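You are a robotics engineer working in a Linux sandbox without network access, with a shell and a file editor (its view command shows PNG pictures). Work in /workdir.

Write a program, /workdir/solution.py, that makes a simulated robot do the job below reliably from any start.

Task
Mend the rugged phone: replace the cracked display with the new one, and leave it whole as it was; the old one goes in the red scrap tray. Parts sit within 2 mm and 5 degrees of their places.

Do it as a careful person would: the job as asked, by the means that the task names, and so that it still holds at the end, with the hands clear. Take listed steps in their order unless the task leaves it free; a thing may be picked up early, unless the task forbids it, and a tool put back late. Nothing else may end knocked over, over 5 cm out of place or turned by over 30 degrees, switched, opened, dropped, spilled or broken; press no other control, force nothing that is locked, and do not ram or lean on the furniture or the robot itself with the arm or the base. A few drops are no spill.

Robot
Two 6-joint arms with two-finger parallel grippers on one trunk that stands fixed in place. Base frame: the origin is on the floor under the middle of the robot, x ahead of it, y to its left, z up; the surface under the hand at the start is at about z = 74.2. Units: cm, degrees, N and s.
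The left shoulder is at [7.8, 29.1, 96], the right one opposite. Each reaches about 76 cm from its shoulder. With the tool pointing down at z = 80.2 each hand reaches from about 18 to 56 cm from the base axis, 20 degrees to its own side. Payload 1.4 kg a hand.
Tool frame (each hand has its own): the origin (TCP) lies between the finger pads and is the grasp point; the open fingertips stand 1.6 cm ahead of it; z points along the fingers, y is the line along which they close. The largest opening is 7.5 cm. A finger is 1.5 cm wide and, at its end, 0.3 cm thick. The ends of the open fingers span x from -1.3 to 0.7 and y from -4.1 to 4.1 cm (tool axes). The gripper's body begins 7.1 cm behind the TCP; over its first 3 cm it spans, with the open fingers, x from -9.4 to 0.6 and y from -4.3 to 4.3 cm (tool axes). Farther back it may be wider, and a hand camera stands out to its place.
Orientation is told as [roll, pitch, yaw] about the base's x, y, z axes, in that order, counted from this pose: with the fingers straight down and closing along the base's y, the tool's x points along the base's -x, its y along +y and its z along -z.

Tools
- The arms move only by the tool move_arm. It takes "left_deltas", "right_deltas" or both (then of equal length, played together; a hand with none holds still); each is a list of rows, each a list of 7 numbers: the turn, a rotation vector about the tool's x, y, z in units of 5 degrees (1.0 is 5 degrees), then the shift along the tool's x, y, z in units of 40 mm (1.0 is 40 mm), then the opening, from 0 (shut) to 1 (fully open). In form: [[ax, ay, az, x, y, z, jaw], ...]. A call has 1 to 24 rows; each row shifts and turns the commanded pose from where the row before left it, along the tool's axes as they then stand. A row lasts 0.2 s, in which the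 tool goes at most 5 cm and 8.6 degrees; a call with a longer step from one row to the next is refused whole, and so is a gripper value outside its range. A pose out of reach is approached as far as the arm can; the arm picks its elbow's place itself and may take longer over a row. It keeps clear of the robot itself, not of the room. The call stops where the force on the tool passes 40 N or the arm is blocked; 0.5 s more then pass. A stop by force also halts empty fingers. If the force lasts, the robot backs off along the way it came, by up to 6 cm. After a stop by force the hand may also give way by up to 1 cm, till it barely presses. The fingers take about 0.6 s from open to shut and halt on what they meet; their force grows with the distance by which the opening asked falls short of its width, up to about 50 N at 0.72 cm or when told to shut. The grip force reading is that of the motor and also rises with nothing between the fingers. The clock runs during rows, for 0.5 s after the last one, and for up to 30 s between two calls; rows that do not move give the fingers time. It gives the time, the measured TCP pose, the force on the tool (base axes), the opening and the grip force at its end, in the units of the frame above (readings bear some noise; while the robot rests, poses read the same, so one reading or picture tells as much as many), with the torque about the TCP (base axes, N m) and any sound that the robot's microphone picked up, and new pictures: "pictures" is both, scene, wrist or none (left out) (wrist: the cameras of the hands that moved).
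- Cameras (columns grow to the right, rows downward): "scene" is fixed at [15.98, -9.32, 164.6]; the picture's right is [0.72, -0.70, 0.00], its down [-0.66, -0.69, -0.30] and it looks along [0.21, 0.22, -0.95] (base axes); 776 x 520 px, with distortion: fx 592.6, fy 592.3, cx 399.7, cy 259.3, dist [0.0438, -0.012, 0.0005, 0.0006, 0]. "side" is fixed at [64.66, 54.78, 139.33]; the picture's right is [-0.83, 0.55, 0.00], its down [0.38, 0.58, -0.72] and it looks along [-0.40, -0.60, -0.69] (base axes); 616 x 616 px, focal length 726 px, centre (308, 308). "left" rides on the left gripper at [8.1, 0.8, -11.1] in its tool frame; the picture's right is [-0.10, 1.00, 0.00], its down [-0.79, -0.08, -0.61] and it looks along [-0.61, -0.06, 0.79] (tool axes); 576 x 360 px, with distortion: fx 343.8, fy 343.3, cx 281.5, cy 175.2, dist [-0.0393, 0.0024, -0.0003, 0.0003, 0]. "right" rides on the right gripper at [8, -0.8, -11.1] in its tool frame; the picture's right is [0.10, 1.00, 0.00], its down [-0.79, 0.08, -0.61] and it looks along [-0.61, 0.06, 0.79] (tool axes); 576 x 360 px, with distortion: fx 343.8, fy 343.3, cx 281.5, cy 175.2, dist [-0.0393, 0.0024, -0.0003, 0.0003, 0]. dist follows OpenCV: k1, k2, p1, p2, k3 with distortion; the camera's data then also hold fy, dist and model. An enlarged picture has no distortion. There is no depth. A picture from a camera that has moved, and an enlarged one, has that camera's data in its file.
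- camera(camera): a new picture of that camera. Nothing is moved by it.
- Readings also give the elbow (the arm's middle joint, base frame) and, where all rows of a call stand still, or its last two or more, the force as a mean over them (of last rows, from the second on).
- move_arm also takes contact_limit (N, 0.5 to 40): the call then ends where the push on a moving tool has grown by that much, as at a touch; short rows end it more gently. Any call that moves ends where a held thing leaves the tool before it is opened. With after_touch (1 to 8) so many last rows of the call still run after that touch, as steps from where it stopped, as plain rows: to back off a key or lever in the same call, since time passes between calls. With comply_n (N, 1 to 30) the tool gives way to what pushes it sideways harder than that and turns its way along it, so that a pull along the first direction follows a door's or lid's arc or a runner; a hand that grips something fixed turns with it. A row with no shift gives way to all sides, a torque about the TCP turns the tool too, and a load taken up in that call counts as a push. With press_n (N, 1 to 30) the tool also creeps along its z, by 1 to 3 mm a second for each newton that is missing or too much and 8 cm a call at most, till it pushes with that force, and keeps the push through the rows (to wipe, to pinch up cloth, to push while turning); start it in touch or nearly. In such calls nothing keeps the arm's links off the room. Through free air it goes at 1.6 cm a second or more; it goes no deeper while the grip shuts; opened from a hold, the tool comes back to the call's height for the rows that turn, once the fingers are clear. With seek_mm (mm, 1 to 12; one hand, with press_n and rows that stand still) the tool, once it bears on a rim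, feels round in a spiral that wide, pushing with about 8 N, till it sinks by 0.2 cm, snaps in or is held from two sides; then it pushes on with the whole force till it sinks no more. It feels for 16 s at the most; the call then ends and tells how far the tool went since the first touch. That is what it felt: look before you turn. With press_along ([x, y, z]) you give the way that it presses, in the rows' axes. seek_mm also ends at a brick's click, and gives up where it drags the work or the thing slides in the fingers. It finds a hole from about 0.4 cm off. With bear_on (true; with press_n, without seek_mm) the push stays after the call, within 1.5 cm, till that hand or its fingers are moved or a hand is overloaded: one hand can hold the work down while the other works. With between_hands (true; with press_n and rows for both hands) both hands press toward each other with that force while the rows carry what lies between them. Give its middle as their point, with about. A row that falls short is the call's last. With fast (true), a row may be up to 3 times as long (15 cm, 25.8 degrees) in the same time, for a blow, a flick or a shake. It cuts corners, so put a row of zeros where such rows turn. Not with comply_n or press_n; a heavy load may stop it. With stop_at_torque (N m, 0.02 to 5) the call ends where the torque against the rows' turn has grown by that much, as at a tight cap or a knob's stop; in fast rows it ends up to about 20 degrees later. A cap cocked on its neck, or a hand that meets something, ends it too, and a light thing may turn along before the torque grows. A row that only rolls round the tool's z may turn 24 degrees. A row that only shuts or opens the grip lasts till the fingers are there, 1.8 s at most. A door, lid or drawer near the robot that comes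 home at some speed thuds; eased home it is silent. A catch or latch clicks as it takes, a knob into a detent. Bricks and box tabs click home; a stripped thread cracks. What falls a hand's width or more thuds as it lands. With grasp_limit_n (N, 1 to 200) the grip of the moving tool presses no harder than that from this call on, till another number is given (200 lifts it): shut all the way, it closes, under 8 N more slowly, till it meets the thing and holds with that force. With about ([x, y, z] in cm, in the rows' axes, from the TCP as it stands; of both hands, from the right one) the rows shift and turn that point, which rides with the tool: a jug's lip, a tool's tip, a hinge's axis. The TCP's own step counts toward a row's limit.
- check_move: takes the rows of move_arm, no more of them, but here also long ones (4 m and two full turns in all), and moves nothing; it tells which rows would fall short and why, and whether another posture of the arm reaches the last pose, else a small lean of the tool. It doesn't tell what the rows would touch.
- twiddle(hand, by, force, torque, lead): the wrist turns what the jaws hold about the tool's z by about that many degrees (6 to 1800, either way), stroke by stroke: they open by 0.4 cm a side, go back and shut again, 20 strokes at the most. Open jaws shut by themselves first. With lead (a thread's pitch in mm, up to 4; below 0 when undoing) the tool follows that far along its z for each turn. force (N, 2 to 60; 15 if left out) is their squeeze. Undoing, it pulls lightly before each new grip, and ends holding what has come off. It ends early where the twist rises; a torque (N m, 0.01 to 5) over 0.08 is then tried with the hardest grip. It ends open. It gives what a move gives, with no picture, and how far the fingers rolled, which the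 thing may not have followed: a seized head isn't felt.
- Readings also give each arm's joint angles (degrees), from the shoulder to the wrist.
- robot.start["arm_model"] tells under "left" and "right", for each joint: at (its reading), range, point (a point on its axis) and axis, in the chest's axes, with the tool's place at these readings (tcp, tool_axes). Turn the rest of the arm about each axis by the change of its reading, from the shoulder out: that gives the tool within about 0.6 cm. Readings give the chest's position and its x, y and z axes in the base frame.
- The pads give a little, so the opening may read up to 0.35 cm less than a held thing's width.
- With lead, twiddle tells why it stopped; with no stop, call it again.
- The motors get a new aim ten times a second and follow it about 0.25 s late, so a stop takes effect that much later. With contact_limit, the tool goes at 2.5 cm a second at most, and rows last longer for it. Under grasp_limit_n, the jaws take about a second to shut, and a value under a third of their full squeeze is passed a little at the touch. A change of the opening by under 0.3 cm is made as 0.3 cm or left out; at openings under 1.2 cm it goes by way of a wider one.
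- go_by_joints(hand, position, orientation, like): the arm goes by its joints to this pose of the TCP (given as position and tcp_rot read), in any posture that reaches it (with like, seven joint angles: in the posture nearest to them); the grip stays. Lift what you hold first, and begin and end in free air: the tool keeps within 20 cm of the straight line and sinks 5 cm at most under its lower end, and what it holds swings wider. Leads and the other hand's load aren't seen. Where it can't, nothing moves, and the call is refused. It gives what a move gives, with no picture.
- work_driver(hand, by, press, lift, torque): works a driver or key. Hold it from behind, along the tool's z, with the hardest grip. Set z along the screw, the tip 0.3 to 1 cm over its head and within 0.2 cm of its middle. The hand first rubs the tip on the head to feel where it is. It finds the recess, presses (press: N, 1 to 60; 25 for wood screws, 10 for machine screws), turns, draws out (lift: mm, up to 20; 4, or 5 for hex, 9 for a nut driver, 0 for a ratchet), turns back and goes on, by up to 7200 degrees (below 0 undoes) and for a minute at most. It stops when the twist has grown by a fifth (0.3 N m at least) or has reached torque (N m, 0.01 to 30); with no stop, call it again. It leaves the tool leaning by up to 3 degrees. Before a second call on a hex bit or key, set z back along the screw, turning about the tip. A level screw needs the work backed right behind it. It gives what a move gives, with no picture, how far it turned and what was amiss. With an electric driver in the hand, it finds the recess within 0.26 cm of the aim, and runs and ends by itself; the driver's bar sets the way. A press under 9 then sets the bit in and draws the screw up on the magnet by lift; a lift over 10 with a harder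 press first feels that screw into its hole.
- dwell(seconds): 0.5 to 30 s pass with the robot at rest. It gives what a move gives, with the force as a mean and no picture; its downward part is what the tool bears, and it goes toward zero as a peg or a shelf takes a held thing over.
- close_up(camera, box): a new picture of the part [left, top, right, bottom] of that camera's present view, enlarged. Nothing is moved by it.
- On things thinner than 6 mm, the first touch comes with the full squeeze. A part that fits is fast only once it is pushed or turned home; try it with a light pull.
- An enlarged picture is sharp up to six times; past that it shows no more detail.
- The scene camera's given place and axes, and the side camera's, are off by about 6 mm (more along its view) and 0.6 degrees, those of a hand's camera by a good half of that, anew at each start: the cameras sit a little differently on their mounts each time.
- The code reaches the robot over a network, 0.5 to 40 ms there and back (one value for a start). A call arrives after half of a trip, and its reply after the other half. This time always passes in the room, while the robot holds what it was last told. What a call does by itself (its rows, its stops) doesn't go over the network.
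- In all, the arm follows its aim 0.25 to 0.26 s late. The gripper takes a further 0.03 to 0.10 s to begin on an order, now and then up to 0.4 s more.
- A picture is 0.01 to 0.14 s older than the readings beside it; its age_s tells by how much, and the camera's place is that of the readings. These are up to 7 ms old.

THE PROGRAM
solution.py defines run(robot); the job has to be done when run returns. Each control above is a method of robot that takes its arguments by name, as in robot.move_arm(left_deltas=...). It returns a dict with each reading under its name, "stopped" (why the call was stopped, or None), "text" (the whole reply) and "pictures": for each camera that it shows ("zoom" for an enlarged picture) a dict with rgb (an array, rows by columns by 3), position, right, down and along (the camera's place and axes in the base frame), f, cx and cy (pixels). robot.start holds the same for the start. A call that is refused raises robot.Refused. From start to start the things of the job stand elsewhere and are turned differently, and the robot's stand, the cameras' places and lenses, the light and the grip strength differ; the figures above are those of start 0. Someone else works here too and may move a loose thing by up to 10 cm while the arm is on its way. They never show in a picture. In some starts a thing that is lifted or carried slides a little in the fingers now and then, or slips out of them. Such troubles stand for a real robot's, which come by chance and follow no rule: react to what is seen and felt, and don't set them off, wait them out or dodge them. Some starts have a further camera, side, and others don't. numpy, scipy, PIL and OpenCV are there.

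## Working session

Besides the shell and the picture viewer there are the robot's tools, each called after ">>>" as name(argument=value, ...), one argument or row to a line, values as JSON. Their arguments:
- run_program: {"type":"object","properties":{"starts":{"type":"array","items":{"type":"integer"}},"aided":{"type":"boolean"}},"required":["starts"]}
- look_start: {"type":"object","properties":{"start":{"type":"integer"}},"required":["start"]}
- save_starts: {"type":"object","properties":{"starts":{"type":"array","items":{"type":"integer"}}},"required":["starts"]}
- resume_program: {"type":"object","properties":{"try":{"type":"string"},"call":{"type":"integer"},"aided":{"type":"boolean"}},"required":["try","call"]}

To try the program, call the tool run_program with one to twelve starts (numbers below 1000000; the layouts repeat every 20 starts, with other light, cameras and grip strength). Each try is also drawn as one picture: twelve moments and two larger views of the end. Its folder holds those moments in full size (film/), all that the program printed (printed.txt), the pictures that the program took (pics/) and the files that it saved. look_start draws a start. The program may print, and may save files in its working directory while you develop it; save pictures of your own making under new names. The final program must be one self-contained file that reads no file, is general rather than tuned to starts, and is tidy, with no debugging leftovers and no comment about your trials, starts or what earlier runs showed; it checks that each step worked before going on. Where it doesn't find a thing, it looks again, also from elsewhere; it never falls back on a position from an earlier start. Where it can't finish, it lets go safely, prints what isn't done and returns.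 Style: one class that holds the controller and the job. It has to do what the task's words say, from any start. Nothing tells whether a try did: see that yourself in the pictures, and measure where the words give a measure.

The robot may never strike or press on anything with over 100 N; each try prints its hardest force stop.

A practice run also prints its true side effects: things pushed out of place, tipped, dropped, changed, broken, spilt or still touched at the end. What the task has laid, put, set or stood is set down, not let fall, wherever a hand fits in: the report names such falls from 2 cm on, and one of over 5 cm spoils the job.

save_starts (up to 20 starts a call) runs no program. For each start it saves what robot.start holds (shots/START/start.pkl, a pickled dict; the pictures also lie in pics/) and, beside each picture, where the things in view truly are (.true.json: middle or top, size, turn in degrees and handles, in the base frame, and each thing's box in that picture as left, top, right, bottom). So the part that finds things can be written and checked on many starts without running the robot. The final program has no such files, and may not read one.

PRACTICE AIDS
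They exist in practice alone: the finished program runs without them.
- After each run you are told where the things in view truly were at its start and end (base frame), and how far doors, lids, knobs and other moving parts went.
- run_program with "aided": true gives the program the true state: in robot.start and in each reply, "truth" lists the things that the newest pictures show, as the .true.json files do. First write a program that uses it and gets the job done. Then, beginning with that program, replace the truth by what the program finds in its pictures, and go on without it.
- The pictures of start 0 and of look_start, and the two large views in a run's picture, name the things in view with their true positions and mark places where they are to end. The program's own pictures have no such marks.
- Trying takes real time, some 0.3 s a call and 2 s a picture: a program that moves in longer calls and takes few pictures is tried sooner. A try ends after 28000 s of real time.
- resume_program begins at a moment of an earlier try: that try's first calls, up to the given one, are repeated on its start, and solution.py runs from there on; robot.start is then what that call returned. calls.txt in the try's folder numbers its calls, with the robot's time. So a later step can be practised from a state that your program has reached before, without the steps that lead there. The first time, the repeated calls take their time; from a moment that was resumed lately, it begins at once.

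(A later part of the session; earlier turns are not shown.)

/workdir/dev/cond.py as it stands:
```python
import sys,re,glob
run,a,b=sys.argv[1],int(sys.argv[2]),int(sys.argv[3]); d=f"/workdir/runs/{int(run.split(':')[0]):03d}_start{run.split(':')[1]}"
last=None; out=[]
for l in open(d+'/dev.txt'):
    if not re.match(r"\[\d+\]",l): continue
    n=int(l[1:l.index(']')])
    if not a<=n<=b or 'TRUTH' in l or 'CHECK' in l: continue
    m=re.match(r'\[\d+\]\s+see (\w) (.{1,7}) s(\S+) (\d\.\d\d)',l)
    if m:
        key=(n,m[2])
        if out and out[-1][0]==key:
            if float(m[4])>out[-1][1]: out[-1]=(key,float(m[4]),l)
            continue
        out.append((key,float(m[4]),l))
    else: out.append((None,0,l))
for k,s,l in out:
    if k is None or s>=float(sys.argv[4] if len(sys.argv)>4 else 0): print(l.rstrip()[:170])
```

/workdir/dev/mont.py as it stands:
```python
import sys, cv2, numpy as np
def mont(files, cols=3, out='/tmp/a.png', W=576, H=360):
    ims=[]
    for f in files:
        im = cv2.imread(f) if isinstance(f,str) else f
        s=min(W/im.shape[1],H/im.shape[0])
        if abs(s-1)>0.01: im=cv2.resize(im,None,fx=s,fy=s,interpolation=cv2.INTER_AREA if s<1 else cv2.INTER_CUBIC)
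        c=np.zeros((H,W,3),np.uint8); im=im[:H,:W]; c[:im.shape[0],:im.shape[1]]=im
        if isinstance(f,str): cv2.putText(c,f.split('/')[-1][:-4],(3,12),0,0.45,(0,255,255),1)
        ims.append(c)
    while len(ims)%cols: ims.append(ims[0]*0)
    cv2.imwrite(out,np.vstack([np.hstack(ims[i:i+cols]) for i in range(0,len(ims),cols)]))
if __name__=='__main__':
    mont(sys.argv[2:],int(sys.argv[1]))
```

>>> run_program(
  starts=[168,170,171,172,173,174,175,176,177,179,189,198],
)

```text
start 168: the program ran to its end; ended at 658 s after 579 calls; force stops 0; side effects: none; picture: runs/076_start168/film.png
truly, at the start (base frame, cm): rugged phone body middle [38.0, 14.5, 76.3], turned -90.0 degrees; new display middle [39.9, 35.7, 75.5], turned -52.0 degrees; phone bezel middle [38.0, 14.5, 77.0], turned -90.0 degrees; orange bumper middle [44.6, 14.5, 77.1], turned -90.0 degrees; grey bumper middle [31.3, 14.5, 77.1], turned -90.0 degrees; cracked display middle [38.0, 14.5, 76.8], turned -90.0 degrees; scrap top [38.0, -8.0, 74.6], turned -90.0 degrees; red scrap tray middle [38.0, -8.0, 75.4], turned -90.0 degrees; screen rest middle [39.9, 35.7, 74.7], turned -55.0 degrees; leaflet middle [63.0, 27.2, 87.5], turned -97.0 degrees; purple cloth middle [36.8, -33.2, 75.5], its own corners [[40.0, -26.5, 74.2], [33.8, -31.9, 74.1], [31.2, -43.6, 74.1], [47.6, -32.1, 74.1]], 25% lying open
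truly, at the end (base frame, cm): rugged phone body middle [38.0, 14.5, 76.3], turned -90.0 degrees; new display middle [38.0, 14.6, 76.8], turned -90.0 degrees; display bracket middle [44.0, 14.6, 76.9], turned -90.0 degrees; phone bezel middle [38.0, 14.5, 77.0], turned -90.0 degrees; orange bumper middle [44.7, 14.5, 77.1], turned -91.0 degrees; grey bumper middle [31.4, 14.6, 77.1], turned -91.0 degrees; cracked display middle [38.0, -7.7, 74.8], turned -90.0 degrees; scrap top [38.0, -8.0, 74.6], turned -90.0 degrees; purple cloth middle [36.8, -33.2, 75.5], its own corners [[40.0, -26.5, 74.2], [33.8, -31.9, 74.1], [31.2, -43.6, 74.1], [47.6, -32.1, 74.1]], 25% lying open; screen rest middle [39.9, 35.7, 74.7], turned -55.0 degrees; red scrap tray middle [38.0, -8.0, 75.4], turned -90.0 degrees; leaflet middle [63.0, 27.2, 87.5], turned -97.0 degrees
0 ok ; 6 ok ; 11 right ok ; 19 left ok ; 26 ok ; 36 grey bumper ok ; 87 orange bumper ok ; 153 bezel ok ; 210 near bracket ok ; 237 far bracket ok ; 268 cracked display ok ; 295 new display ok ; 356 far bracket ok ; 403 near bracket ok ; 450 bezel ok ; 498 orange bumper ok ; 536 grey bumper ok ; 574 ok ; The phone is mended.
calls 579 t 657.6

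start 170: the program ran to its end; ended at 877 s after 807 calls; force stops 0; side effects: none; picture: runs/076_start170/film.png
truly, at the start (base frame, cm): rugged phone body middle [43.0, 4.5, 76.3], turned -90.0 degrees; new display middle [46.6, 19.2, 75.5], turned -111.0 degrees; phone bezel middle [43.0, 4.5, 77.0], turned -90.0 degrees; orange bumper middle [49.6, 4.5, 77.1], turned -90.0 degrees; grey bumper middle [36.3, 4.5, 77.1], turned -90.0 degrees; cracked display middle [43.0, 4.5, 76.8], turned -90.0 degrees; scrap top [43.0, -18.0, 74.6], turned -90.0 degrees; screen rest middle [46.6, 19.2, 74.7], turned -114.0 degrees; red scrap tray middle [43.0, -18.0, 75.4], turned -90.0 degrees
truly, at the end (base frame, cm): rugged phone body middle [43.0, 4.5, 76.3], turned -90.0 degrees; new display middle [43.0, 4.5, 76.8], turned -90.0 degrees; phone bezel middle [43.0, 4.5, 77.0], turned -90.0 degrees; orange bumper middle [49.6, 4.5, 77.1], turned -90.0 degrees; grey bumper middle [36.3, 4.5, 77.1], turned -90.0 degrees; cracked display middle [43.1, -18.2, 74.8], turned -90.0 degrees; scrap top [43.0, -18.0, 74.6], turned -90.0 degrees; purple cloth middle [41.9, -43.2, 75.5], its own corners [[45.0, -36.5, 74.2], [38.8, -41.9, 74.1], [36.2, -53.6, 74.1], [52.6, -42.1, 74.1]], 25% lying open; red scrap tray middle [43.0, -18.0, 75.4], turned -90.0 degrees; screen rest middle [46.6, 19.2, 74.7], turned -114.0 degrees
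0 ok ; 6 ok ; 10 right ok ; 16 left ok ; 23 ok ; 29 grey bumper ok ; 81 orange bumper ok ; Trouble: a pose was out of reach of the right arm.
147 bezel ok 1; 207 near bracket ok ; 235 far bracket ok ; 261 cracked display ok ; 296 new display ok ; 336 far bracket ok ; 376 near bracket ok ; Trouble: the bezel does not go into its seat.
Trouble: the near bracket was not where it had been.
Trouble: stopped in row 7 (left hand): the held thing left the tool; the commanded pose is now the measured one.
412 bezel ok 3; 728 orange bumper ok ; 768 grey bumper ok ; 802 ok ; The phone is mended.
calls 807 t 876.6

start 171: the program ran to its end; ended at 689 s after 582 calls; force stops 0; side effects: none; picture: runs/076_start171/film.png
truly, at the start (base frame, cm): rugged phone body middle [43.0, 9.5, 76.3], turned -90.0 degrees; new display middle [51.0, 28.5, 75.5], turned -51.0 degrees; phone bezel middle [43.0, 9.5, 77.0], turned -90.0 degrees; orange bumper middle [49.6, 9.5, 77.1], turned -90.0 degrees; grey bumper middle [36.3, 9.5, 77.1], turned -90.0 degrees; cracked display middle [43.0, 9.5, 76.8], turned -90.0 degrees; scrap top [43.0, -13.0, 74.6], turned -90.0 degrees; screen rest middle [51.0, 28.5, 74.7], turned -54.0 degrees; red scrap tray middle [43.0, -13.0, 75.4], turned -90.0 degrees; leaflet middle [66.0, -3.3, 87.5], turned -97.0 degrees; purple cloth middle [41.8, -38.2, 75.5], its own corners [[45.0, -31.5, 74.2], [38.8, -36.9, 74.1], [36.2, -48.6, 74.1], [52.6, -37.1, 74.1]], 25% lying open
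truly, at the end (base frame, cm): rugged phone body middle [43.0, 9.5, 76.3], turned -90.0 degrees; new display middle [43.0, 9.5, 76.8], turned -90.0 degrees; phone bezel middle [43.0, 9.5, 77.0], turned -90.0 degrees; orange bumper middle [49.7, 9.5, 77.1], turned -90.0 degrees; grey bumper middle [36.4, 9.5, 77.1], turned -90.0 degrees; cracked display middle [42.8, -13.2, 74.8], turned -90.0 degrees; scrap top [43.0, -13.0, 74.6], turned -90.0 degrees; purple cloth middle [41.8, -38.2, 75.5], its own corners [[45.0, -31.5, 74.2], [38.8, -36.9, 74.1], [36.2, -48.6, 74.1], [52.6, -37.1, 74.1]], 25% lying open; screen rest middle [51.0, 28.5, 74.7], turned -54.0 degrees; red scrap tray middle [43.0, -13.0, 75.4], turned -90.0 degrees
0 ok ; 6 ok ; 10 right ok ; 16 left ok ; 23 ok ; 29 grey bumper ok ; 80 orange bumper ok ; 128 bezel ok ; 182 near bracket ok ; 207 far bracket ok ; 238 cracked display ok ; 279 new display ok ; 322 far bracket ok ; 382 near bracket ok ; 421 bezel ok ; 463 orange bumper ok ; Trouble: the grey bumper was not where it had been.
500 grey bumper ok 1; 577 ok ; The phone is mended.
calls 582 t 689.4

start 172: the program ran to its end; ended at 694 s after 582 calls; force stops 0; side effects: none; picture: runs/076_start172/film.png
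truly, at the start (base frame, cm): rugged phone body middle [48.0, 14.5, 76.3], turned -90.0 degrees; new display middle [35.9, 26.8, 75.5], turned -120.0 degrees; phone bezel middle [48.0, 14.5, 77.0], turned -90.0 degrees; orange bumper middle [54.6, 14.5, 77.1], turned -90.0 degrees; grey bumper middle [41.4, 14.5, 77.1], turned -90.0 degrees; cracked display middle [48.0, 14.5, 76.8], turned -90.0 degrees; scrap top [48.0, -8.0, 74.6], turned -90.0 degrees; screen rest middle [35.9, 26.8, 74.7], turned -123.0 degrees; red scrap tray middle [48.0, -8.0, 75.4], turned -90.0 degrees; purple cloth middle [46.8, -33.2, 75.5], its own corners [[50.0, -26.5, 74.2], [43.7, -31.9, 74.1], [41.2, -43.6, 74.1], [57.6, -32.1, 74.1]], 25% lying open; leaflet middle [75.4, 14.7, 87.5], turned -109.0 degrees
truly, at the end (base frame, cm): rugged phone body middle [48.0, 14.5, 76.3], turned -90.0 degrees; new display middle [48.0, 14.5, 76.8], turned -90.0 degrees; display bracket middle [54.1, 14.4, 76.9], turned -90.0 degrees; phone bezel middle [48.0, 14.5, 77.0], turned -90.0 degrees; orange bumper middle [54.7, 14.5, 77.1], turned -90.0 degrees; grey bumper middle [41.4, 14.5, 77.1], turned -90.0 degrees; cracked display middle [48.3, -8.2, 74.8], turned -91.0 degrees; scrap top [48.0, -8.0, 74.6], turned -90.0 degrees; screen rest middle [36.0, 27.0, 74.7], turned -124.0 degrees; purple cloth middle [46.8, -33.2, 75.5], its own corners [[50.0, -26.5, 74.2], [43.7, -31.9, 74.1], [41.2, -43.6, 74.1], [57.6, -32.1, 74.1]], 25% lying open; red scrap tray middle [48.0, -8.0, 75.4], turned -90.0 degrees
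0 ok ; 6 ok ; 10 right ok ; 16 left ok ; 23 ok ; 37 grey bumper ok ; 88 orange bumper ok ; 137 bezel ok ; 201 near bracket ok ; 225 far bracket ok ; 258 cracked display ok ; Trouble: stopped in row 4 (left hand): the held thing left the tool; the commanded pose is now the measured one.
284 new display ok 1; 380 far bracket ok ; 418 near bracket ok ; 453 bezel ok ; 500 orange bumper ok ; 539 grey bumper ok ; 577 ok ; The phone is mended.
calls 582 t 694.1

start 173: the program ran to its end; ended at 790 s after 720 calls; force stops 0; side effects: none; picture: runs/076_start173/film.png
truly, at the start (base frame, cm): rugged phone body middle [43.0, 19.5, 76.3], turned -90.0 degrees; new display middle [32.9, 32.8, 75.5], turned -74.0 degrees; phone bezel middle [43.0, 19.5, 77.0], turned -90.0 degrees; orange bumper middle [49.6, 19.5, 77.1], turned -90.0 degrees; grey bumper middle [36.3, 19.5, 77.1], turned -90.0 degrees; cracked display middle [43.0, 19.5, 76.8], turned -90.0 degrees; scrap top [43.0, -3.0, 74.6], turned -90.0 degrees; screen rest middle [32.9, 32.8, 74.7], turned -77.0 degrees; red scrap tray middle [43.0, -3.0, 75.4], turned -90.0 degrees; purple cloth middle [41.8, -28.2, 75.5], its own corners [[45.0, -21.5, 74.2], [38.8, -26.9, 74.1], [36.2, -38.6, 74.1], [52.6, -27.1, 74.1]], 25% lying open; leaflet middle [69.6, 17.5, 87.5], turned -76.0 degrees
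truly, at the end (base frame, cm): rugged phone body middle [43.0, 19.5, 76.3], turned -90.0 degrees; new display middle [42.9, 19.5, 76.8], turned -90.0 degrees; phone bezel middle [43.0, 19.5, 77.0], turned -90.0 degrees; orange bumper middle [49.6, 19.5, 77.2], turned -88.0 degrees; grey bumper middle [36.3, 19.5, 77.1], turned -89.0 degrees; cracked display middle [43.2, -2.9, 74.8], turned -90.0 degrees; scrap top [43.0, -3.0, 74.6], turned -90.0 degrees; screen rest middle [32.9, 32.8, 74.7], turned -77.0 degrees; purple cloth middle [41.8, -28.2, 75.5], its own corners [[45.0, -21.5, 74.2], [38.8, -26.9, 74.1], [36.2, -38.6, 74.1], [52.6, -27.1, 74.1]], 25% lying open; red scrap tray middle [43.0, -3.0, 75.4], turned -90.0 degrees
0 ok ; 6 ok ; 10 right ok ; 16 left ok ; 24 ok ; 34 grey bumper ok ; 86 orange bumper ok ; 136 bezel ok ; 201 near bracket ok ; 232 far bracket ok ; 268 cracked display ok ; 301 new display ok ; Trouble: the far bracket was not where it had been.
362 far bracket ok 1; 458 near bracket ok ; 525 bezel ok ; 583 orange bumper ok ; Trouble: the grey bumper does not show clearly in the hand.
639 grey bumper ok 1; 715 ok ; The phone is mended.
calls 720 t 789.6

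start 174: the program ran to its end; ended at 741 s after 629 calls; force stops 0; side effects: none; picture: runs/076_start174/film.png
truly, at the start (base frame, cm): rugged phone body middle [43.0, 9.5, 76.3], turned -90.0 degrees; new display middle [45.7, 27.4, 75.5], turned -77.0 degrees; phone bezel middle [43.0, 9.5, 77.0], turned -90.0 degrees; orange bumper middle [49.6, 9.5, 77.1], turned -90.0 degrees; grey bumper middle [36.4, 9.5, 77.1], turned -90.0 degrees; cracked display middle [43.0, 9.5, 76.8], turned -90.0 degrees; scrap top [43.0, -13.0, 74.6], turned -90.0 degrees; red scrap tray middle [43.0, -13.0, 75.4], turned -90.0 degrees; screen rest middle [45.7, 27.4, 74.7], turned -80.0 degrees; purple cloth middle [41.8, -38.2, 75.5], its own corners [[45.0, -31.5, 74.2], [38.7, -36.9, 74.1], [36.2, -48.6, 74.1], [52.6, -37.1, 74.1]], 25% lying open
truly, at the end (base frame, cm): rugged phone body middle [43.0, 9.5, 76.3], turned -90.0 degrees; new display middle [43.0, 9.4, 76.8], turned -90.0 degrees; display bracket middle [49.0, 9.5, 76.9], turned -89.0 degrees; phone bezel middle [43.0, 9.5, 77.0], turned -90.0 degrees; orange bumper middle [49.7, 9.5, 77.1], turned -89.0 degrees; grey bumper middle [36.4, 9.5, 77.1], turned -89.0 degrees; cracked display middle [43.0, -13.3, 74.8], turned -90.0 degrees; scrap top [43.0, -13.0, 74.6], turned -90.0 degrees; purple cloth middle [41.8, -38.2, 75.5], its own corners [[45.0, -31.5, 74.2], [38.7, -36.9, 74.1], [36.2, -48.6, 74.1], [52.6, -37.1, 74.1]], 25% lying open; screen rest middle [45.7, 27.4, 74.7], turned -80.0 degrees; red scrap tray middle [43.0, -13.0, 75.4], turned -90.0 degrees
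0 ok ; 6 ok ; 10 right ok ; 16 left ok ; 23 ok ; 29 grey bumper ok ; 82 orange bumper ok ; 136 bezel ok ; 190 near bracket ok ; 223 far bracket ok ; Trouble: the cracked display was not where it had been.
Trouble: stopped in row 4 (right hand): the held thing left the tool; the commanded pose is now the measured one.
250 cracked display ok 2; 345 new display ok ; 379 far bracket ok ; 417 near bracket ok ; 497 bezel ok ; 546 orange bumper ok ; 590 grey bumper ok ; 624 ok ; The phone is mended.
calls 629 t 741.1

start 175: the program ran to its end; ended at 649 s after 546 calls; force stops 0; side effects: none; picture: runs/076_start175/film.png
truly, at the start (base frame, cm): rugged phone body middle [38.0, 4.5, 76.3], turned -90.0 degrees; new display middle [38.8, 16.9, 75.5], turned -63.0 degrees; phone bezel middle [38.0, 4.5, 77.0], turned -90.0 degrees; orange bumper middle [44.6, 4.5, 77.1], turned -90.0 degrees; grey bumper middle [31.4, 4.5, 77.1], turned -90.0 degrees; cracked display middle [38.0, 4.5, 76.8], turned -90.0 degrees; scrap top [38.0, -18.0, 74.6], turned -90.0 degrees; screen rest middle [38.8, 16.9, 74.7], turned -66.0 degrees; red scrap tray middle [38.0, -18.0, 75.4], turned -90.0 degrees; purple cloth middle [36.8, -43.2, 75.5], its own corners [[40.0, -36.5, 74.2], [33.7, -41.9, 74.1], [31.2, -53.6, 74.1], [47.6, -42.1, 74.1]], 25% lying open; leaflet middle [69.7, 0.6, 87.5], turned -88.0 degrees
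truly, at the end (base frame, cm): rugged phone body middle [38.0, 4.5, 76.3], turned -90.0 degrees; new display middle [38.0, 4.5, 76.8], turned -90.0 degrees; display bracket middle [44.0, 4.5, 76.9], turned -89.0 degrees; display bracket middle [32.0, 4.5, 76.9], turned -90.0 degrees; phone bezel middle [38.0, 4.5, 77.0], turned -90.0 degrees; orange bumper middle [44.6, 4.5, 77.1], turned -90.0 degrees; grey bumper middle [31.3, 4.5, 77.1], turned -90.0 degrees; cracked display middle [38.2, -18.1, 74.8], turned -90.0 degrees; scrap top [38.0, -18.0, 74.6], turned -90.0 degrees; purple cloth middle [36.8, -43.2, 75.5], its own corners [[40.0, -36.5, 74.2], [33.7, -41.9, 74.1], [31.2, -53.6, 74.1], [47.6, -42.1, 74.1]], 25% lying open; red scrap tray middle [38.0, -18.0, 75.4], turned -90.0 degrees; screen rest middle [38.8, 16.9, 74.7], turned -66.0 degrees
0 ok ; 6 ok ; 10 right ok ; 16 left ok ; 23 ok ; 29 grey bumper ok ; 88 orange bumper ok ; 142 bezel ok ; 202 near bracket ok ; 227 far bracket ok ; 251 cracked display ok ; 284 new display ok ; 325 far bracket ok ; 382 near bracket ok ; 416 bezel ok ; 462 orange bumper ok ; 502 grey bumper ok ; 541 ok ; The phone is mended.
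calls 546 t 648.7

start 176: the program ran to its end; ended at 692 s after 614 calls; force stops 0; side effects: none; picture: runs/076_start176/film.png
truly, at the start (base frame, cm): rugged phone body middle [38.0, 9.5, 76.3], turned -90.0 degrees; new display middle [38.7, 29.2, 75.5], turned -49.0 degrees; phone bezel middle [38.0, 9.5, 77.0], turned -90.0 degrees; orange bumper middle [44.6, 9.5, 77.1], turned -90.0 degrees; grey bumper middle [31.3, 9.5, 77.1], turned -90.0 degrees; cracked display middle [38.0, 9.5, 76.8], turned -90.0 degrees; scrap top [38.0, -13.0, 74.6], turned -90.0 degrees; red scrap tray middle [38.0, -13.0, 75.4], turned -90.0 degrees; leaflet middle [63.3, -1.5, 87.5], turned -99.0 degrees; purple cloth middle [36.8, -38.2, 75.5], its own corners [[40.0, -31.5, 74.2], [33.8, -36.9, 74.1], [31.2, -48.6, 74.1], [47.6, -37.1, 74.1]], 25% lying open
truly, at the end (base frame, cm): rugged phone body middle [38.0, 9.5, 76.3], turned -90.0 degrees; new display middle [38.0, 9.5, 76.8], turned -90.0 degrees; display bracket middle [44.0, 9.5, 76.9], turned -90.0 degrees; phone bezel middle [38.0, 9.5, 77.0], turned -90.0 degrees; orange bumper middle [44.7, 9.5, 77.1], turned -89.0 degrees; grey bumper middle [31.4, 9.5, 77.1], turned -90.0 degrees; cracked display middle [38.0, -13.2, 74.8], turned -91.0 degrees; scrap top [38.0, -13.0, 74.6], turned -90.0 degrees; purple cloth middle [36.8, -38.2, 75.5], its own corners [[40.0, -31.5, 74.2], [33.8, -36.9, 74.1], [31.2, -48.6, 74.1], [47.6, -37.1, 74.1]], 25% lying open; screen rest middle [38.8, 29.2, 74.7], turned -52.0 degrees; red scrap tray middle [38.0, -13.0, 75.4], turned -90.0 degrees
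0 ok ; 6 ok ; 10 right ok ; 18 left ok ; 25 ok ; 35 grey bumper ok ; 85 orange bumper ok ; Trouble: stopped in row 1 (left hand): the held thing left the tool; the commanded pose is now the measured one.
143 bezel ok 1; 231 near bracket ok ; 257 far bracket ok ; 287 cracked display ok ; 326 new display ok ; 381 far bracket ok ; 425 near bracket ok ; 460 bezel ok ; 506 orange bumper ok ; 570 grey bumper ok ; 609 ok ; The phone is mended.
calls 614 t 691.7

start 177: the program ran to its end; ended at 1359 s after 1428 calls; force stops 0; side effects: none; picture: runs/076_start177/film.png
truly, at the start (base frame, cm): rugged phone body middle [43.0, 9.5, 76.3], turned -90.0 degrees; new display middle [44.5, 28.4, 75.5], turned -79.0 degrees; phone bezel middle [43.0, 9.5, 77.0], turned -90.0 degrees; orange bumper middle [49.6, 9.5, 77.1], turned -90.0 degrees; grey bumper middle [36.3, 9.5, 77.1], turned -90.0 degrees; cracked display middle [43.0, 9.5, 76.8], turned -90.0 degrees; scrap top [43.0, -13.0, 74.6], turned -90.0 degrees; red scrap tray middle [43.0, -13.0, 75.4], turned -90.0 degrees; screen rest middle [44.5, 28.4, 74.7], turned -82.0 degrees; purple cloth middle [41.8, -38.2, 75.5], its own corners [[45.0, -31.5, 74.2], [38.8, -36.9, 74.1], [36.2, -48.6, 74.1], [52.6, -37.1, 74.1]], 25% lying open; leaflet middle [69.3, 16.1, 87.5], turned -90.0 degrees
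truly, at the end (base frame, cm): rugged phone body middle [43.0, 9.5, 76.3], turned -90.0 degrees; new display middle [43.0, 9.5, 76.8], turned -90.0 degrees; phone bezel middle [43.0, 9.5, 77.0], turned -90.0 degrees; orange bumper middle [49.6, 9.6, 77.1], turned -90.0 degrees; grey bumper middle [54.7, 20.8, 75.0], turned -69.0 degrees; cracked display middle [42.9, -12.9, 74.8], turned -90.0 degrees; scrap top [43.0, -13.0, 74.6], turned -90.0 degrees; purple cloth middle [41.8, -38.2, 75.5], its own corners [[45.0, -31.5, 74.2], [38.8, -36.9, 74.1], [36.2, -48.6, 74.1], [52.6, -37.1, 74.1]], 25% lying open; screen rest middle [44.5, 28.4, 74.7], turned -82.0 degrees; red scrap tray middle [43.0, -13.0, 75.4], turned -90.0 degrees
0 ok ; 6 ok ; 10 right ok ; 16 left ok ; 23 ok ; 29 grey bumper ok ; 82 orange bumper ok ; 148 bezel ok ; 202 near bracket ok ; 231 far bracket ok ; 257 cracked display ok ; Trouble: stopped in row 6 (left hand): the held thing left the tool; the commanded pose is now the measured one.
302 new display ok 1; 422 far bracket ok ; 512 near bracket ok ; 583 bezel ok ; 640 orange bumper ok ; Trouble: the grey bumper was not where it had been.
Trouble: the grey bumper is nowhere to be seen.
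Trouble: the grey bumper is nowhere to be seen.
Trouble: the grey bumper is nowhere to be seen.
Trouble: the grey bumper is nowhere to be seen.
Trouble: the grey bumper is nowhere to be seen.
Trouble: the grey bumper is nowhere to be seen.
Trouble: the grey bumper is nowhere to be seen.
Trouble: the grey bumper is nowhere to be seen.
682 grey bumper FAILED 8; 1424 ok ; Not done: fit the grey bumper.
calls 1428 t 1359.5

start 179: the program ran to its end; ended at 784 s after 673 calls; force stops 0; side effects: none; picture: runs/076_start179/film.png
truly, at the start (base frame, cm): rugged phone body middle [43.0, -0.5, 76.3], turned -90.0 degrees; new display middle [44.5, 12.2, 75.5], turned -101.0 degrees; phone bezel middle [43.0, -0.5, 77.0], turned -90.0 degrees; orange bumper middle [49.6, -0.5, 77.1], turned -90.0 degrees; grey bumper middle [36.4, -0.5, 77.1], turned -90.0 degrees; cracked display middle [43.0, -0.5, 76.8], turned -90.0 degrees; scrap top [43.0, -23.0, 74.6], turned -90.0 degrees; red scrap tray middle [43.0, -23.0, 75.4], turned -90.0 degrees; screen rest middle [44.5, 12.2, 74.7], turned -104.0 degrees; purple cloth middle [41.8, -48.2, 75.5], its own corners [[45.0, -41.5, 74.2], [38.7, -46.9, 74.1], [36.2, -58.6, 74.1], [52.6, -47.1, 74.1]], 25% lying open; leaflet middle [64.8, -8.1, 87.5], turned -94.0 degrees
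truly, at the end (base frame, cm): rugged phone body middle [43.0, -0.5, 76.3], turned -90.0 degrees; new display middle [43.0, -0.4, 76.8], turned -90.0 degrees; phone bezel middle [43.0, -0.5, 77.0], turned -90.0 degrees; orange bumper middle [49.7, -0.5, 77.2], turned -93.0 degrees; grey bumper middle [36.4, -0.5, 77.1], turned -91.0 degrees; cracked display middle [43.7, -23.0, 74.8], turned -90.0 degrees; scrap top [43.0, -23.0, 74.6], turned -90.0 degrees; purple cloth middle [41.8, -48.2, 75.5], its own corners [[45.0, -41.5, 74.2], [38.7, -46.9, 74.1], [36.2, -58.6, 74.1], [52.6, -47.1, 74.1]], 25% lying open; red scrap tray middle [43.0, -23.0, 75.4], turned -90.0 degrees; screen rest middle [44.5, 12.2, 74.7], turned -104.0 degrees
0 ok ; 6 ok ; 10 right ok ; 16 left ok ; 23 ok ; 29 grey bumper ok ; 80 orange bumper ok ; Trouble: a pose was out of reach of the right arm.
127 bezel ok 1; 188 near bracket ok ; 214 far bracket ok ; 239 cracked display ok ; 273 new display ok ; 323 far bracket ok ; 397 near bracket ok ; 430 bezel ok ; Trouble: the orange bumper was not where it had been.
476 orange bumper ok 1; Trouble: the grey bumper was not where it had been.
Trouble: the grey bumper is out of reach.
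572 grey bumper ok 2; 668 ok ; The phone is mended.
calls 673 t 784.0

start 189: the program ran to its end; ended at 1347 s after 1284 calls; force stops 0; side effects: none; picture: runs/076_start189/film.png
truly, at the start (base frame, cm): rugged phone body middle [38.0, 14.5, 76.3], turned -90.0 degrees; new display middle [35.7, 26.8, 75.5], turned -117.0 degrees; phone bezel middle [38.0, 14.5, 77.0], turned -90.0 degrees; orange bumper middle [44.6, 14.5, 77.1], turned -90.0 degrees; grey bumper middle [31.4, 14.5, 77.1], turned -90.0 degrees; cracked display middle [38.0, 14.5, 76.8], turned -90.0 degrees; scrap top [38.0, -8.0, 74.6], turned -90.0 degrees; screen rest middle [35.7, 26.8, 74.7], turned -120.0 degrees; red scrap tray middle [38.0, -8.0, 75.4], turned -90.0 degrees; leaflet middle [59.9, 18.2, 87.5], turned -87.0 degrees; purple cloth middle [36.8, -33.2, 75.5], its own corners [[40.0, -26.5, 74.2], [33.7, -31.9, 74.1], [31.2, -43.6, 74.1], [47.6, -32.1, 74.1]], 25% lying open
truly, at the end (base frame, cm): rugged phone body middle [38.0, 14.5, 76.3], turned -90.0 degrees; new display middle [38.0, 14.5, 76.8], turned -90.0 degrees; phone bezel middle [38.0, 14.5, 77.0], turned -90.0 degrees; orange bumper middle [44.6, 14.5, 77.1], turned -91.0 degrees; grey bumper middle [31.3, 14.5, 77.1], turned -89.0 degrees; cracked display middle [38.3, -7.8, 74.8], turned -90.0 degrees; scrap top [38.0, -8.0, 74.6], turned -90.0 degrees; purple cloth middle [36.8, -33.2, 75.5], its own corners [[40.0, -26.5, 74.2], [33.7, -31.9, 74.1], [31.2, -43.6, 74.1], [47.6, -32.1, 74.1]], 25% lying open; screen rest middle [35.8, 26.8, 74.7], turned -120.0 degrees; red scrap tray middle [38.0, -8.0, 75.4], turned -90.0 degrees; leaflet middle [59.9, 18.2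, 87.5], turned -87.0 degrees
0 ok ; 6 ok ; 10 right ok ; 16 left ok ; 23 ok ; 33 grey bumper ok ; 87 orange bumper ok ; 145 bezel ok ; 208 near bracket ok ; 239 far bracket ok ; Trouble: stopped in row 6 (left hand): the held thing left the tool; the commanded pose is now the measured one.
Trouble: the fingers did not get hold of the cracked display.
Trouble: stopped in row 3 (left hand): the held thing left the tool; the commanded pose is now the measured one.
Trouble: stopped in row 4 (right hand): the held thing left the tool; the commanded pose is now the measured one.
270 cracked display ok 4; Trouble: the new display does not go into its seat.
411 new display ok 1; Trouble: the far bracket was not where it had been.
582 far bracket ok 1; Trouble: the near bracket was not where it had been.
685 near bracket ok 1; 801 bezel ok ; 861 orange bumper ok ; Trouble: the grey bumper does not show clearly in the hand.
Trouble: the grey bumper does not go into its seat.
Trouble: the grey bumper does not go into its seat.
905 grey bumper ok 3; 1279 ok ; The phone is mended.
calls 1284 t 1347.0

start 198: the program ran to its end; ended at 786 s after 694 calls; force stops 0; side effects: none; picture: runs/076_start198/film.png
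truly, at the start (base frame, cm): rugged phone body middle [38.0, 4.5, 76.3], turned -90.0 degrees; new display middle [27.8, 15.9, 75.5], turned -53.0 degrees; phone bezel middle [38.0, 4.5, 77.0], turned -90.0 degrees; orange bumper middle [44.6, 4.5, 77.1], turned -90.0 degrees; grey bumper middle [31.4, 4.5, 77.1], turned -90.0 degrees; cracked display middle [38.0, 4.5, 76.8], turned -90.0 degrees; scrap top [38.0, -18.0, 74.6], turned -90.0 degrees; screen rest middle [27.8, 15.9, 74.7], turned -56.0 degrees; red scrap tray middle [38.0, -18.0, 75.4], turned -90.0 degrees; leaflet middle [59.9, 3.2, 87.5], turned -88.0 degrees; purple cloth middle [36.8, -43.2, 75.5], its own corners [[40.0, -36.5, 74.2], [33.7, -41.9, 74.1], [31.2, -53.6, 74.1], [47.6, -42.1, 74.1]], 25% lying open
truly, at the end (base frame, cm): rugged phone body middle [38.0, 4.5, 76.3], turned -90.0 degrees; new display middle [38.0, 4.5, 76.8], turned -90.0 degrees; display bracket middle [44.0, 4.5, 76.9], turned -91.0 degrees; display bracket middle [32.0, 4.5, 76.9], turned -90.0 degrees; phone bezel middle [38.0, 4.5, 77.0], turned -90.0 degrees; orange bumper middle [44.6, 4.5, 77.1], turned -89.0 degrees; grey bumper middle [31.3, 4.5, 77.1], turned -90.0 degrees; cracked display middle [38.0, -18.1, 74.8], turned -90.0 degrees; scrap top [38.0, -18.0, 74.6], turned -90.0 degrees; purple cloth middle [36.8, -43.2, 75.5], its own corners [[40.0, -36.5, 74.2], [33.7, -41.9, 74.1], [31.2, -53.6, 74.1], [47.6, -42.1, 74.1]], 25% lying open; red scrap tray middle [38.0, -18.0, 75.4], turned -90.0 degrees; screen rest middle [27.8, 15.9, 74.7], turned -56.0 degrees
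0 ok ; 6 ok ; 10 right ok ; 16 left ok ; 24 ok ; 30 grey bumper ok ; 86 orange bumper ok ; 137 bezel ok ; 198 near bracket ok ; 223 far bracket ok ; 250 cracked display ok ; 284 new display ok ; Trouble: the far bracket was not where it had been.
Trouble: the fingers did not get hold of the far bracket.
327 far bracket ok 2; Trouble: the near bracket was not where it had been.
472 near bracket ok 1; 561 bezel ok ; 608 orange bumper ok ; 650 grey bumper ok ; 689 ok ; The phone is mended.
calls 694 t 785.7
```

```bash
cd /workdir; python3 dev/cond.py 76:177 682 800 0 | head -120; grep -a "lay grey" runs/076_start177/dev.txt
```

```text
[682]    see l fixture s0.8 0.93 slack[-0.06 -0.09 -0.13  0.22 -0.1   0.2 ]
[682]    see l orange  s0 0.77
[682]   sits orange bumper True [-0.  0. -0. -0. -0.  0.] []
[682] =====  grey bumper t=744
[688]    see l grey bu s2 0.00 grey [0. 0. 0. 0. 0. 0.]
[688]   lose grey bumper [49.51 20.9  74.2  -1.76]
[688] TROUBLE in expect the grey bumper was not where it had been
[695]    see s grey bu s1.5 0.80 grey [-0.09  0.02 -0.    0.09 -0.49 -0.95]
[699]    see l fixture s2 0.00 slack[0. 0. 0. 0. 0. 0.]
[699]    see l grey bu s2 0.55 grey [0.36 0.29 0.23 2.   1.52 3.76]
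[699]   inspect grey bumper 0.00 [54.29 21.17 74.21 21.55]
[700]    see s grey bu s1.5 0.64 grey [ 0.7   0.27  1.62 -0.77  4.32  0.46]
[700]   inspect grey bumper 0.00 [ 21.35 -15.43  74.31   0.49]
[701]    see s grey bu s1.5 0.00 grey [0. 0. 0. 0. 0. 0.]
[702]    see s grey bu s1.5 0.00 grey [0. 0. 0. 0. 0. 0.]
[703]    see s grey bu s1.5 0.00 grey [0. 0. 0. 0. 0. 0.]
[707]    see l grey bu s1.5 0.62 grey [ 0.73  0.24 -0.01  3.57 -2.28  1.15]
[711]    see l fixture s2 0.00 slack[0. 0. 0. 0. 0. 0.]
[711]    see l grey bu s2 0.55 grey [ 0.24 -0.97  0.05 -1.65  1.7   1.21]
[711]   inspect grey bumper 0.00 [53.94 22.38 74.44 23.72]
[712]    see l grey bu s1.5 0.13 grey [-0.08 -0.    0.39 -2.72 -0.76  4.1 ]
[713]    see l grey bu s1.5 0.56 grey [ 0.5   1.53  0.23  1.86 -0.01  2.31]
[714]    see l grey bu s1.5 0.00 grey [0. 0. 0. 0. 0. 0.]
[715]    see l grey bu s1.5 0.02 grey [ 0.1  -0.    0.09  0.13  0.03 -0.25]
[719]    see l grey bu s1.5 0.43 grey [1.14 0.5  0.22 0.73 0.8  1.07]
[720]    see l grey bu s1.5 0.13 grey [-0.14  0.88  0.65 -1.26  0.56  1.16]
[721]    see l grey bu s1.5 0.48 grey [-0.2  -0.37  0.15  0.13 -1.56 -8.28]
[722]    see l grey bu s1.5 0.07 grey [-0.71 -0.18 -0.07  0.08 -0.75  0.3 ]
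[723]    see l grey bu s1.5 0.00 grey [0. 0. 0. 0. 0. 0.]
[727]    see l grey bu s1.5 0.57 grey [ 0.68 -0.04  0.1   3.25 -2.84  1.69]
[728]    see l grey bu s1.5 0.19 grey [ 0.14 -0.    0.34 -1.91 -0.61  2.93]
[729]    see l grey bu s1.5 0.25 grey [ 0.48  0.63  0.19 -1.56  0.21  3.31]
[730]    see l grey bu s1.5 0.26 grey [ 0.01  0.96  0.28 -0.58 -0.56  3.47]
[731]    see l grey bu s1.5 0.06 grey [ 0.64  1.04  0.95 -0.64  0.02  0.06]
[735]    see l grey bu s1.5 0.71 grey [ 0.22  0.26 -0.25 -3.88  0.47 -0.9 ]
[739]    see l fixture s2 0.00 slack[0. 0. 0. 0. 0. 0.]
[739]    see l grey bu s2 0.51 grey [ 1.24  1.41 -0.11  1.29  4.62 -2.65]
[739]   inspect grey bumper 0.00 [ 43.2   32.27  74.43 -83.38]
[740]    see l grey bu s1.5 0.00 grey [0. 0. 0. 0. 0. 0.]
[741]    see l grey bu s1.5 0.00 grey [0. 0. 0. 0. 0. 0.]
[742]    see l grey bu s1.5 0.13 grey [ 0.27 -0.   -0.05  0.1   0.19  0.85]
[743]    see l grey bu s1.5 0.00 grey [0. 0. 0. 0. 0. 0.]
[747]    see l grey bu s1.5 0.74 grey [ 0.14 -0.02 -0.34  1.45  2.04  2.74]
[752]    see l fixture s2 0.00 slack[0. 0. 0. 0. 0. 0.]
[752]    see l grey bu s2 0.36 grey [-1.39  0.26 -0.39  1.9  -3.35 -0.72]
[752]   inspect grey bumper 0.00 [ 37.3  -11.42  76.53  53.78]
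[753]    see l grey bu s1.5 0.33 grey [-0.1  -0.89  0.36  1.2  -3.07  2.29]
[754]    see l grey bu s1.5 0.00 grey [0. 0. 0. 0. 0. 0.]
[755]    see l grey bu s1.5 0.00 grey [0. 0. 0. 0. 0. 0.]
[756]    see l grey bu s1.5 0.00 grey [0. 0. 0. 0. 0. 0.]
[760]    see l grey bu s1.5 0.53 grey [ 0.44  0.93  0.28 -1.33 -0.65 -1.83]
[761]    see l grey bu s1.5 0.54 grey [ 0.03  0.16  1.06 -0.56  0.06 -6.54]
[762]    see l grey bu s1.5 0.50 grey [-0.08 -0.7   0.93  1.58  2.13  4.68]
[763]    see l grey bu s1.5 0.21 grey [ 0.24 -0.    0.33 -2.71  0.01  4.  ]
[764]    see l grey bu s1.5 0.09 grey [ 1.02 -0.15  0.94 -1.48  0.54  2.68]
[768]    see l grey bu s1.5 0.68 grey [ 0.19  0.13 -0.14 -4.52  1.17 -1.17]
[772]    see l fixture s2 0.00 slack[0. 0. 0. 0. 0. 0.]
[772]    see l grey bu s2 0.20 grey [  0.65  -0.     0.09 -13.58   0.51   6.49]
[772]   inspect grey bumper 0.00 [ 42.32  32.46  74.48 -83.63]
[773]    see l grey bu s1.5 0.00 grey [0. 0. 0. 0. 0. 0.]
[774]    see l grey bu s1.5 0.00 grey [0. 0. 0. 0. 0. 0.]
[775]    see l grey bu s1.5 0.00 grey [0. 0. 0. 0. 0. 0.]
[776]    see l grey bu s1.5 0.00 grey [0. 0. 0. 0. 0. 0.]
[780]    see l grey bu s1.5 0.48 grey [-0.15  0.27  1.47  0.09 -7.18 -4.48]
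[781]    see l grey bu s1.5 0.00 grey [0. 0. 0. 0. 0. 0.]
[782]    see l grey bu s1.5 0.28 grey [ 1.31  0.25 -0.44  0.78 -0.2   7.81]
[783]    see l grey bu s1.5 0.00 grey [0. 0. 0. 0. 0. 0.]
[784]    see l grey bu s1.5 0.00 grey [0. 0. 0. 0. 0. 0.]
[784] TROUBLE in seek the grey bumper is nowhere to be seen
[790]    see s grey bu s1.5 0.80 grey [-0.09  0.02 -0.    0.08 -0.42 -0.85]
[794]    see l fixture s2 0.00 slack[0. 0. 0. 0. 0. 0.]
[794]    see l grey bu s2 0.51 grey [0.39 0.29 0.18 1.92 1.55 3.63]
[794]   inspect grey bumper 0.00 [54.29 21.17 74.21 21.65]
[795]    see s grey bu s1.5 0.00 grey [0. 0. 0. 0. 0. 0.]
[796]    see s grey bu s1.5 0.00 grey [0. 0. 0. 0. 0. 0.]
[797]    see s grey bu s1.5 0.64 grey [ 0.72  0.14  1.66 -0.78  4.21  0.47]
[797]   inspect grey bumper 0.00 [ 21.35 -15.78  74.31   0.5 ]
[798]    see s grey bu s1.5 0.00 grey [0. 0. 0. 0. 0. 0.]
[82]   lay grey bumper [49.8  20.8  74.2   0.16] -> [49.51 20.9  74.35 -1.76]
```

View /workdir/runs/076_start177/film.png

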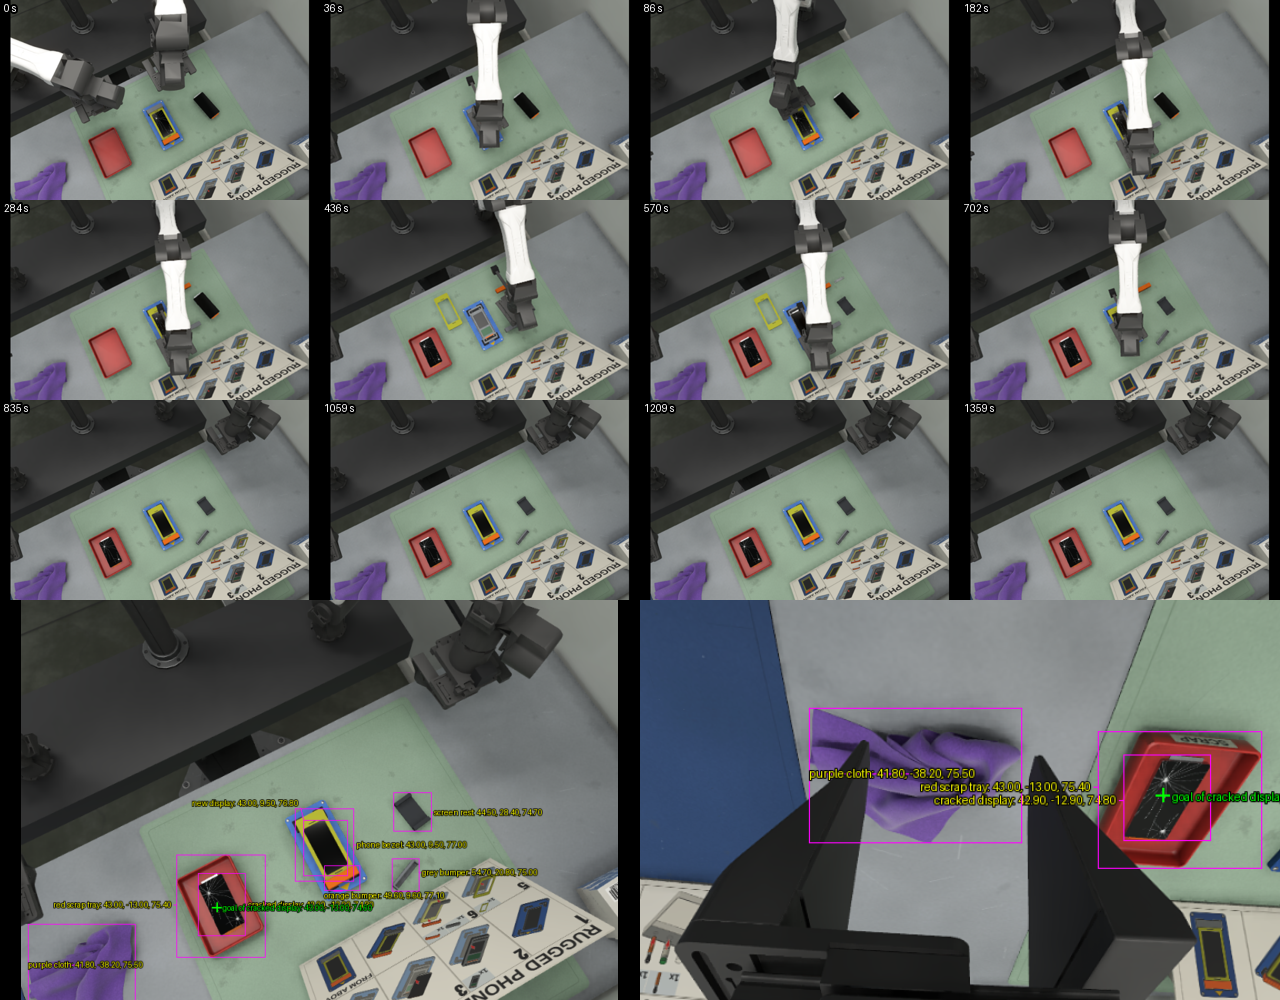

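```bash
cd /workdir; python3 dev/cond.py 76:177 302 425 2 | head -60; rm -f /tmp/a.png; python3 dev/dv.py 76:177 1 2 699 711 695 688
```

```text
[302] =====  new display t=412
[318]   grasp new display w=4.91 lean 0 held [-0.05  0.   -0.03  0.05  0.48  0.  ]
[320]   measure_hold new display [-2.92 -0.01  1.91]
[321] STOPPED stopped in row 6 (left hand): the held thing left the tool; the commanded pose is now the measured one
[323] TROUBLE in command stopped in row 6 (left hand): the held thing left the tool; the commanded pose is now the measured one
[323]   lose new display [43.81 21.44 75.69  6.17]
[336]   inspect new display 0.88 [44.25 25.93 75.49  5.92]
[336]   seek new display [44.25 25.93 75.49  5.92] tilt [18.4  2.4]
[357]   grasp new display w=4.93 lean 2 held [ 0.14  0.    0.09  1.27  0.54 -0.  ]
[370]   lay new display [46.2   0.4  74.2   0.16] -> [46.14  0.54 75.09  1.07]
[383]   grasp new display w=4.91 lean 1 held [-0.02 -0.   -0.05  0.72 -0.37 -0.  ]
[385]   measure_hold new display [-3.15  0.02  1.98]
[395]   align new display (0, 0.4) -> [0.02 0.29]
[396]   lower new display [-0.11  0.36 -0.07 -0.38 -0.11  0.38]
[397]   feel new display [ 0.    0.28  0.13 -0.62 -0.24  0.37] hold [-3.15  0.02  1.98]
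[400]   align new display [0.06 0.  ] -> [0.15 0.03]
[401]   lower new display [ 0.06  0.07 -0.06  0.38  0.18 -0.14]
[402]   sits new display False [ 0.06  0.05 -0.01  0.38  0.07 -0.2 ] [0.]
[408]   align new display [0.06 0.  ] -> [ 0.09 -0.07]
[409]   lower new display [-0.04 -0.03 -0.09  0.05  0.32  0.05]
[410]   sits new display False [ 0.03 -0.08  0.01 -0.07  0.24  0.1 ] [0.]
[413]   align new display [0.1 0. ] -> [ 0.14 -0.03]
[414]   lower new display [-0.02  0.06 -0.09  0.17  0.22 -0.3 ]
[415]   sits new display True [ 0.03  0.03 -0.03  0.1   0.03 -0.32] [0.]
[419]   sits new display True [-0.    0.02 -0.   -0.   -0.   -0.01] []
[422]   sits new display True [-0.04  0.02 -0.   -0.   -0.    0.02] []
[422] =====  far bracket t=521
```

View /tmp/a.png

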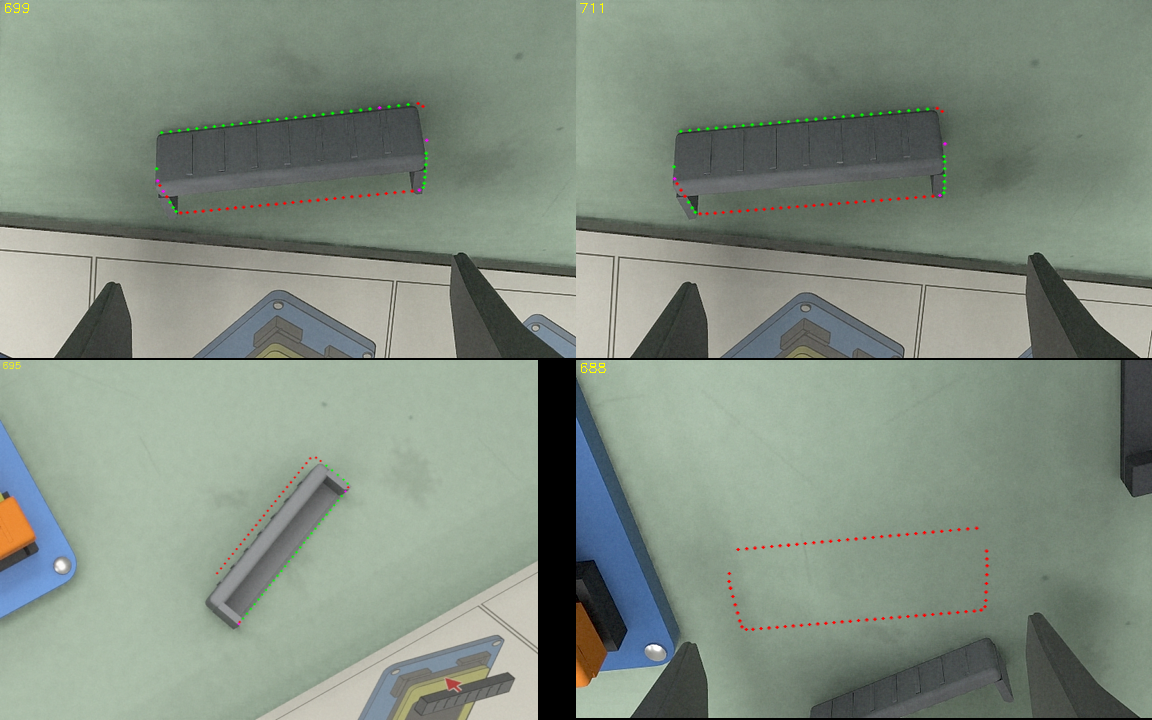

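```bash
cd /workdir; ls runs/076_start177/v0[23]*.png | tr '\n' ' '; grep -a -n "see s\|see l" runs/076_start177/dev.txt | awk -F'[][]' '$2>300 && $2<340' | head -20; cat dev/mont.py
```

```text
runs/076_start177/v0202.png runs/076_start177/v0208.png runs/076_start177/v0210.png runs/076_start177/v0216.png runs/076_start177/v0224.png runs/076_start177/v0231.png runs/076_start177/v0236.png runs/076_start177/v0238.png runs/076_start177/v0243.png runs/076_start177/v0250.png runs/076_start177/v0257.png runs/076_start177/v0262.png runs/076_start177/v0267.png runs/076_start177/v0269.png runs/076_start177/v0275.png runs/076_start177/v0284.png runs/076_start177/v0291.png runs/076_start177/v0299.png runs/076_start177/v0307.png runs/076_start177/v0309.png runs/076_start177/v0315.png runs/076_start177/v0320.png runs/076_start177/v0329.png runs/076_start177/v0330.png runs/076_start177/v0336.png runs/076_start177/v0342.png runs/076_start177/v0344.png runs/076_start177/v0354.png runs/076_start177/v0363.png runs/076_start177/v0370.png runs/076_start177/v0374.png runs/076_start177/v0376.png runs/076_start177/v0380.png runs/076_start177/v0385.png runs/076_start177/v0389.png runs/076_start177/v0392.png runs/076_start177/v0395.png runs/076_start177/v0397.png 110:[307]    see l new dis s2 0.94 new d[ 0.3   0.79 -0.18  0.34  0.08 -0.63]
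111:[309]    see l new dis s0.6 0.94 new d[-0.    0.12 -0.05  0.26 -0.21  0.23]
112:[315]    see l new dis s0 0.74 new d[ 0.03 -0.07  0.1   0.11  0.03  0.22]
114:[320]    see l new dis s0.4 0.88 new d[ 0.02 -0.01  0.    0.05 -0.06 -0.4 ]
119:[330]    see s new dis s1.5 0.81 new d[-0.52  0.44 -1.56  7.48  3.53  0.27]
120:[330]    see s new dis s1.5 0.81 new d[-0.52  0.44 -1.56  7.48  3.53  0.27]
121:[330]    see s new dis s1.5 0.97 new d[-0.56  0.51 -1.78 14.23  3.82 -0.29]
122:[336]    see l fixture s2 0.92 slack[ 0.13  0.51  0.5   0.34 -0.56  0.05]
123:[336]    see l new dis s2 0.88 new d[ 0.04  0.37 -0.98  4.2   1.46 -1.43]
import sys, cv2, numpy as np
def mont(files, cols=3, out='/tmp/a.png', W=576, H=360):
    ims=[]
    for f in files:
        im = cv2.imread(f) if isinstance(f,str) else f
        s=min(W/im.shape[1],H/im.shape[0])
        if abs(s-1)>0.01: im=cv2.resize(im,None,fx=s,fy=s,interpolation=cv2.INTER_AREA if s<1 else cv2.INTER_CUBIC)
        c=np.zeros((H,W,3),np.uint8); im=im[:H,:W]; c[:im.shape[0],:im.shape[1]]=im
        if isinstance(f,str): cv2.putText(c,f.split('/')[-1][:-4],(3,12),0,0.45,(0,255,255),1)
        ims.append(c)
    while len(ims)%cols: ims.append(ims[0]*0)
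    cv2.imwrite(out,np.vstack([np.hstack(ims[i:i+cols]) for i in range(0,len(ims),cols)]))
if __name__=='__main__':
    mont(sys.argv[2:],int(sys.argv[1]))
```

```bash
cd /workdir; rm -f /tmp/a.png; R=runs/076_start177; python3 dev/mont.py 3 $R/v0329.png $R/v0336.png $R/v0342.png $R/v0320.png $R/v0307.png $R/v0250.png
```

```text
(no output)
```

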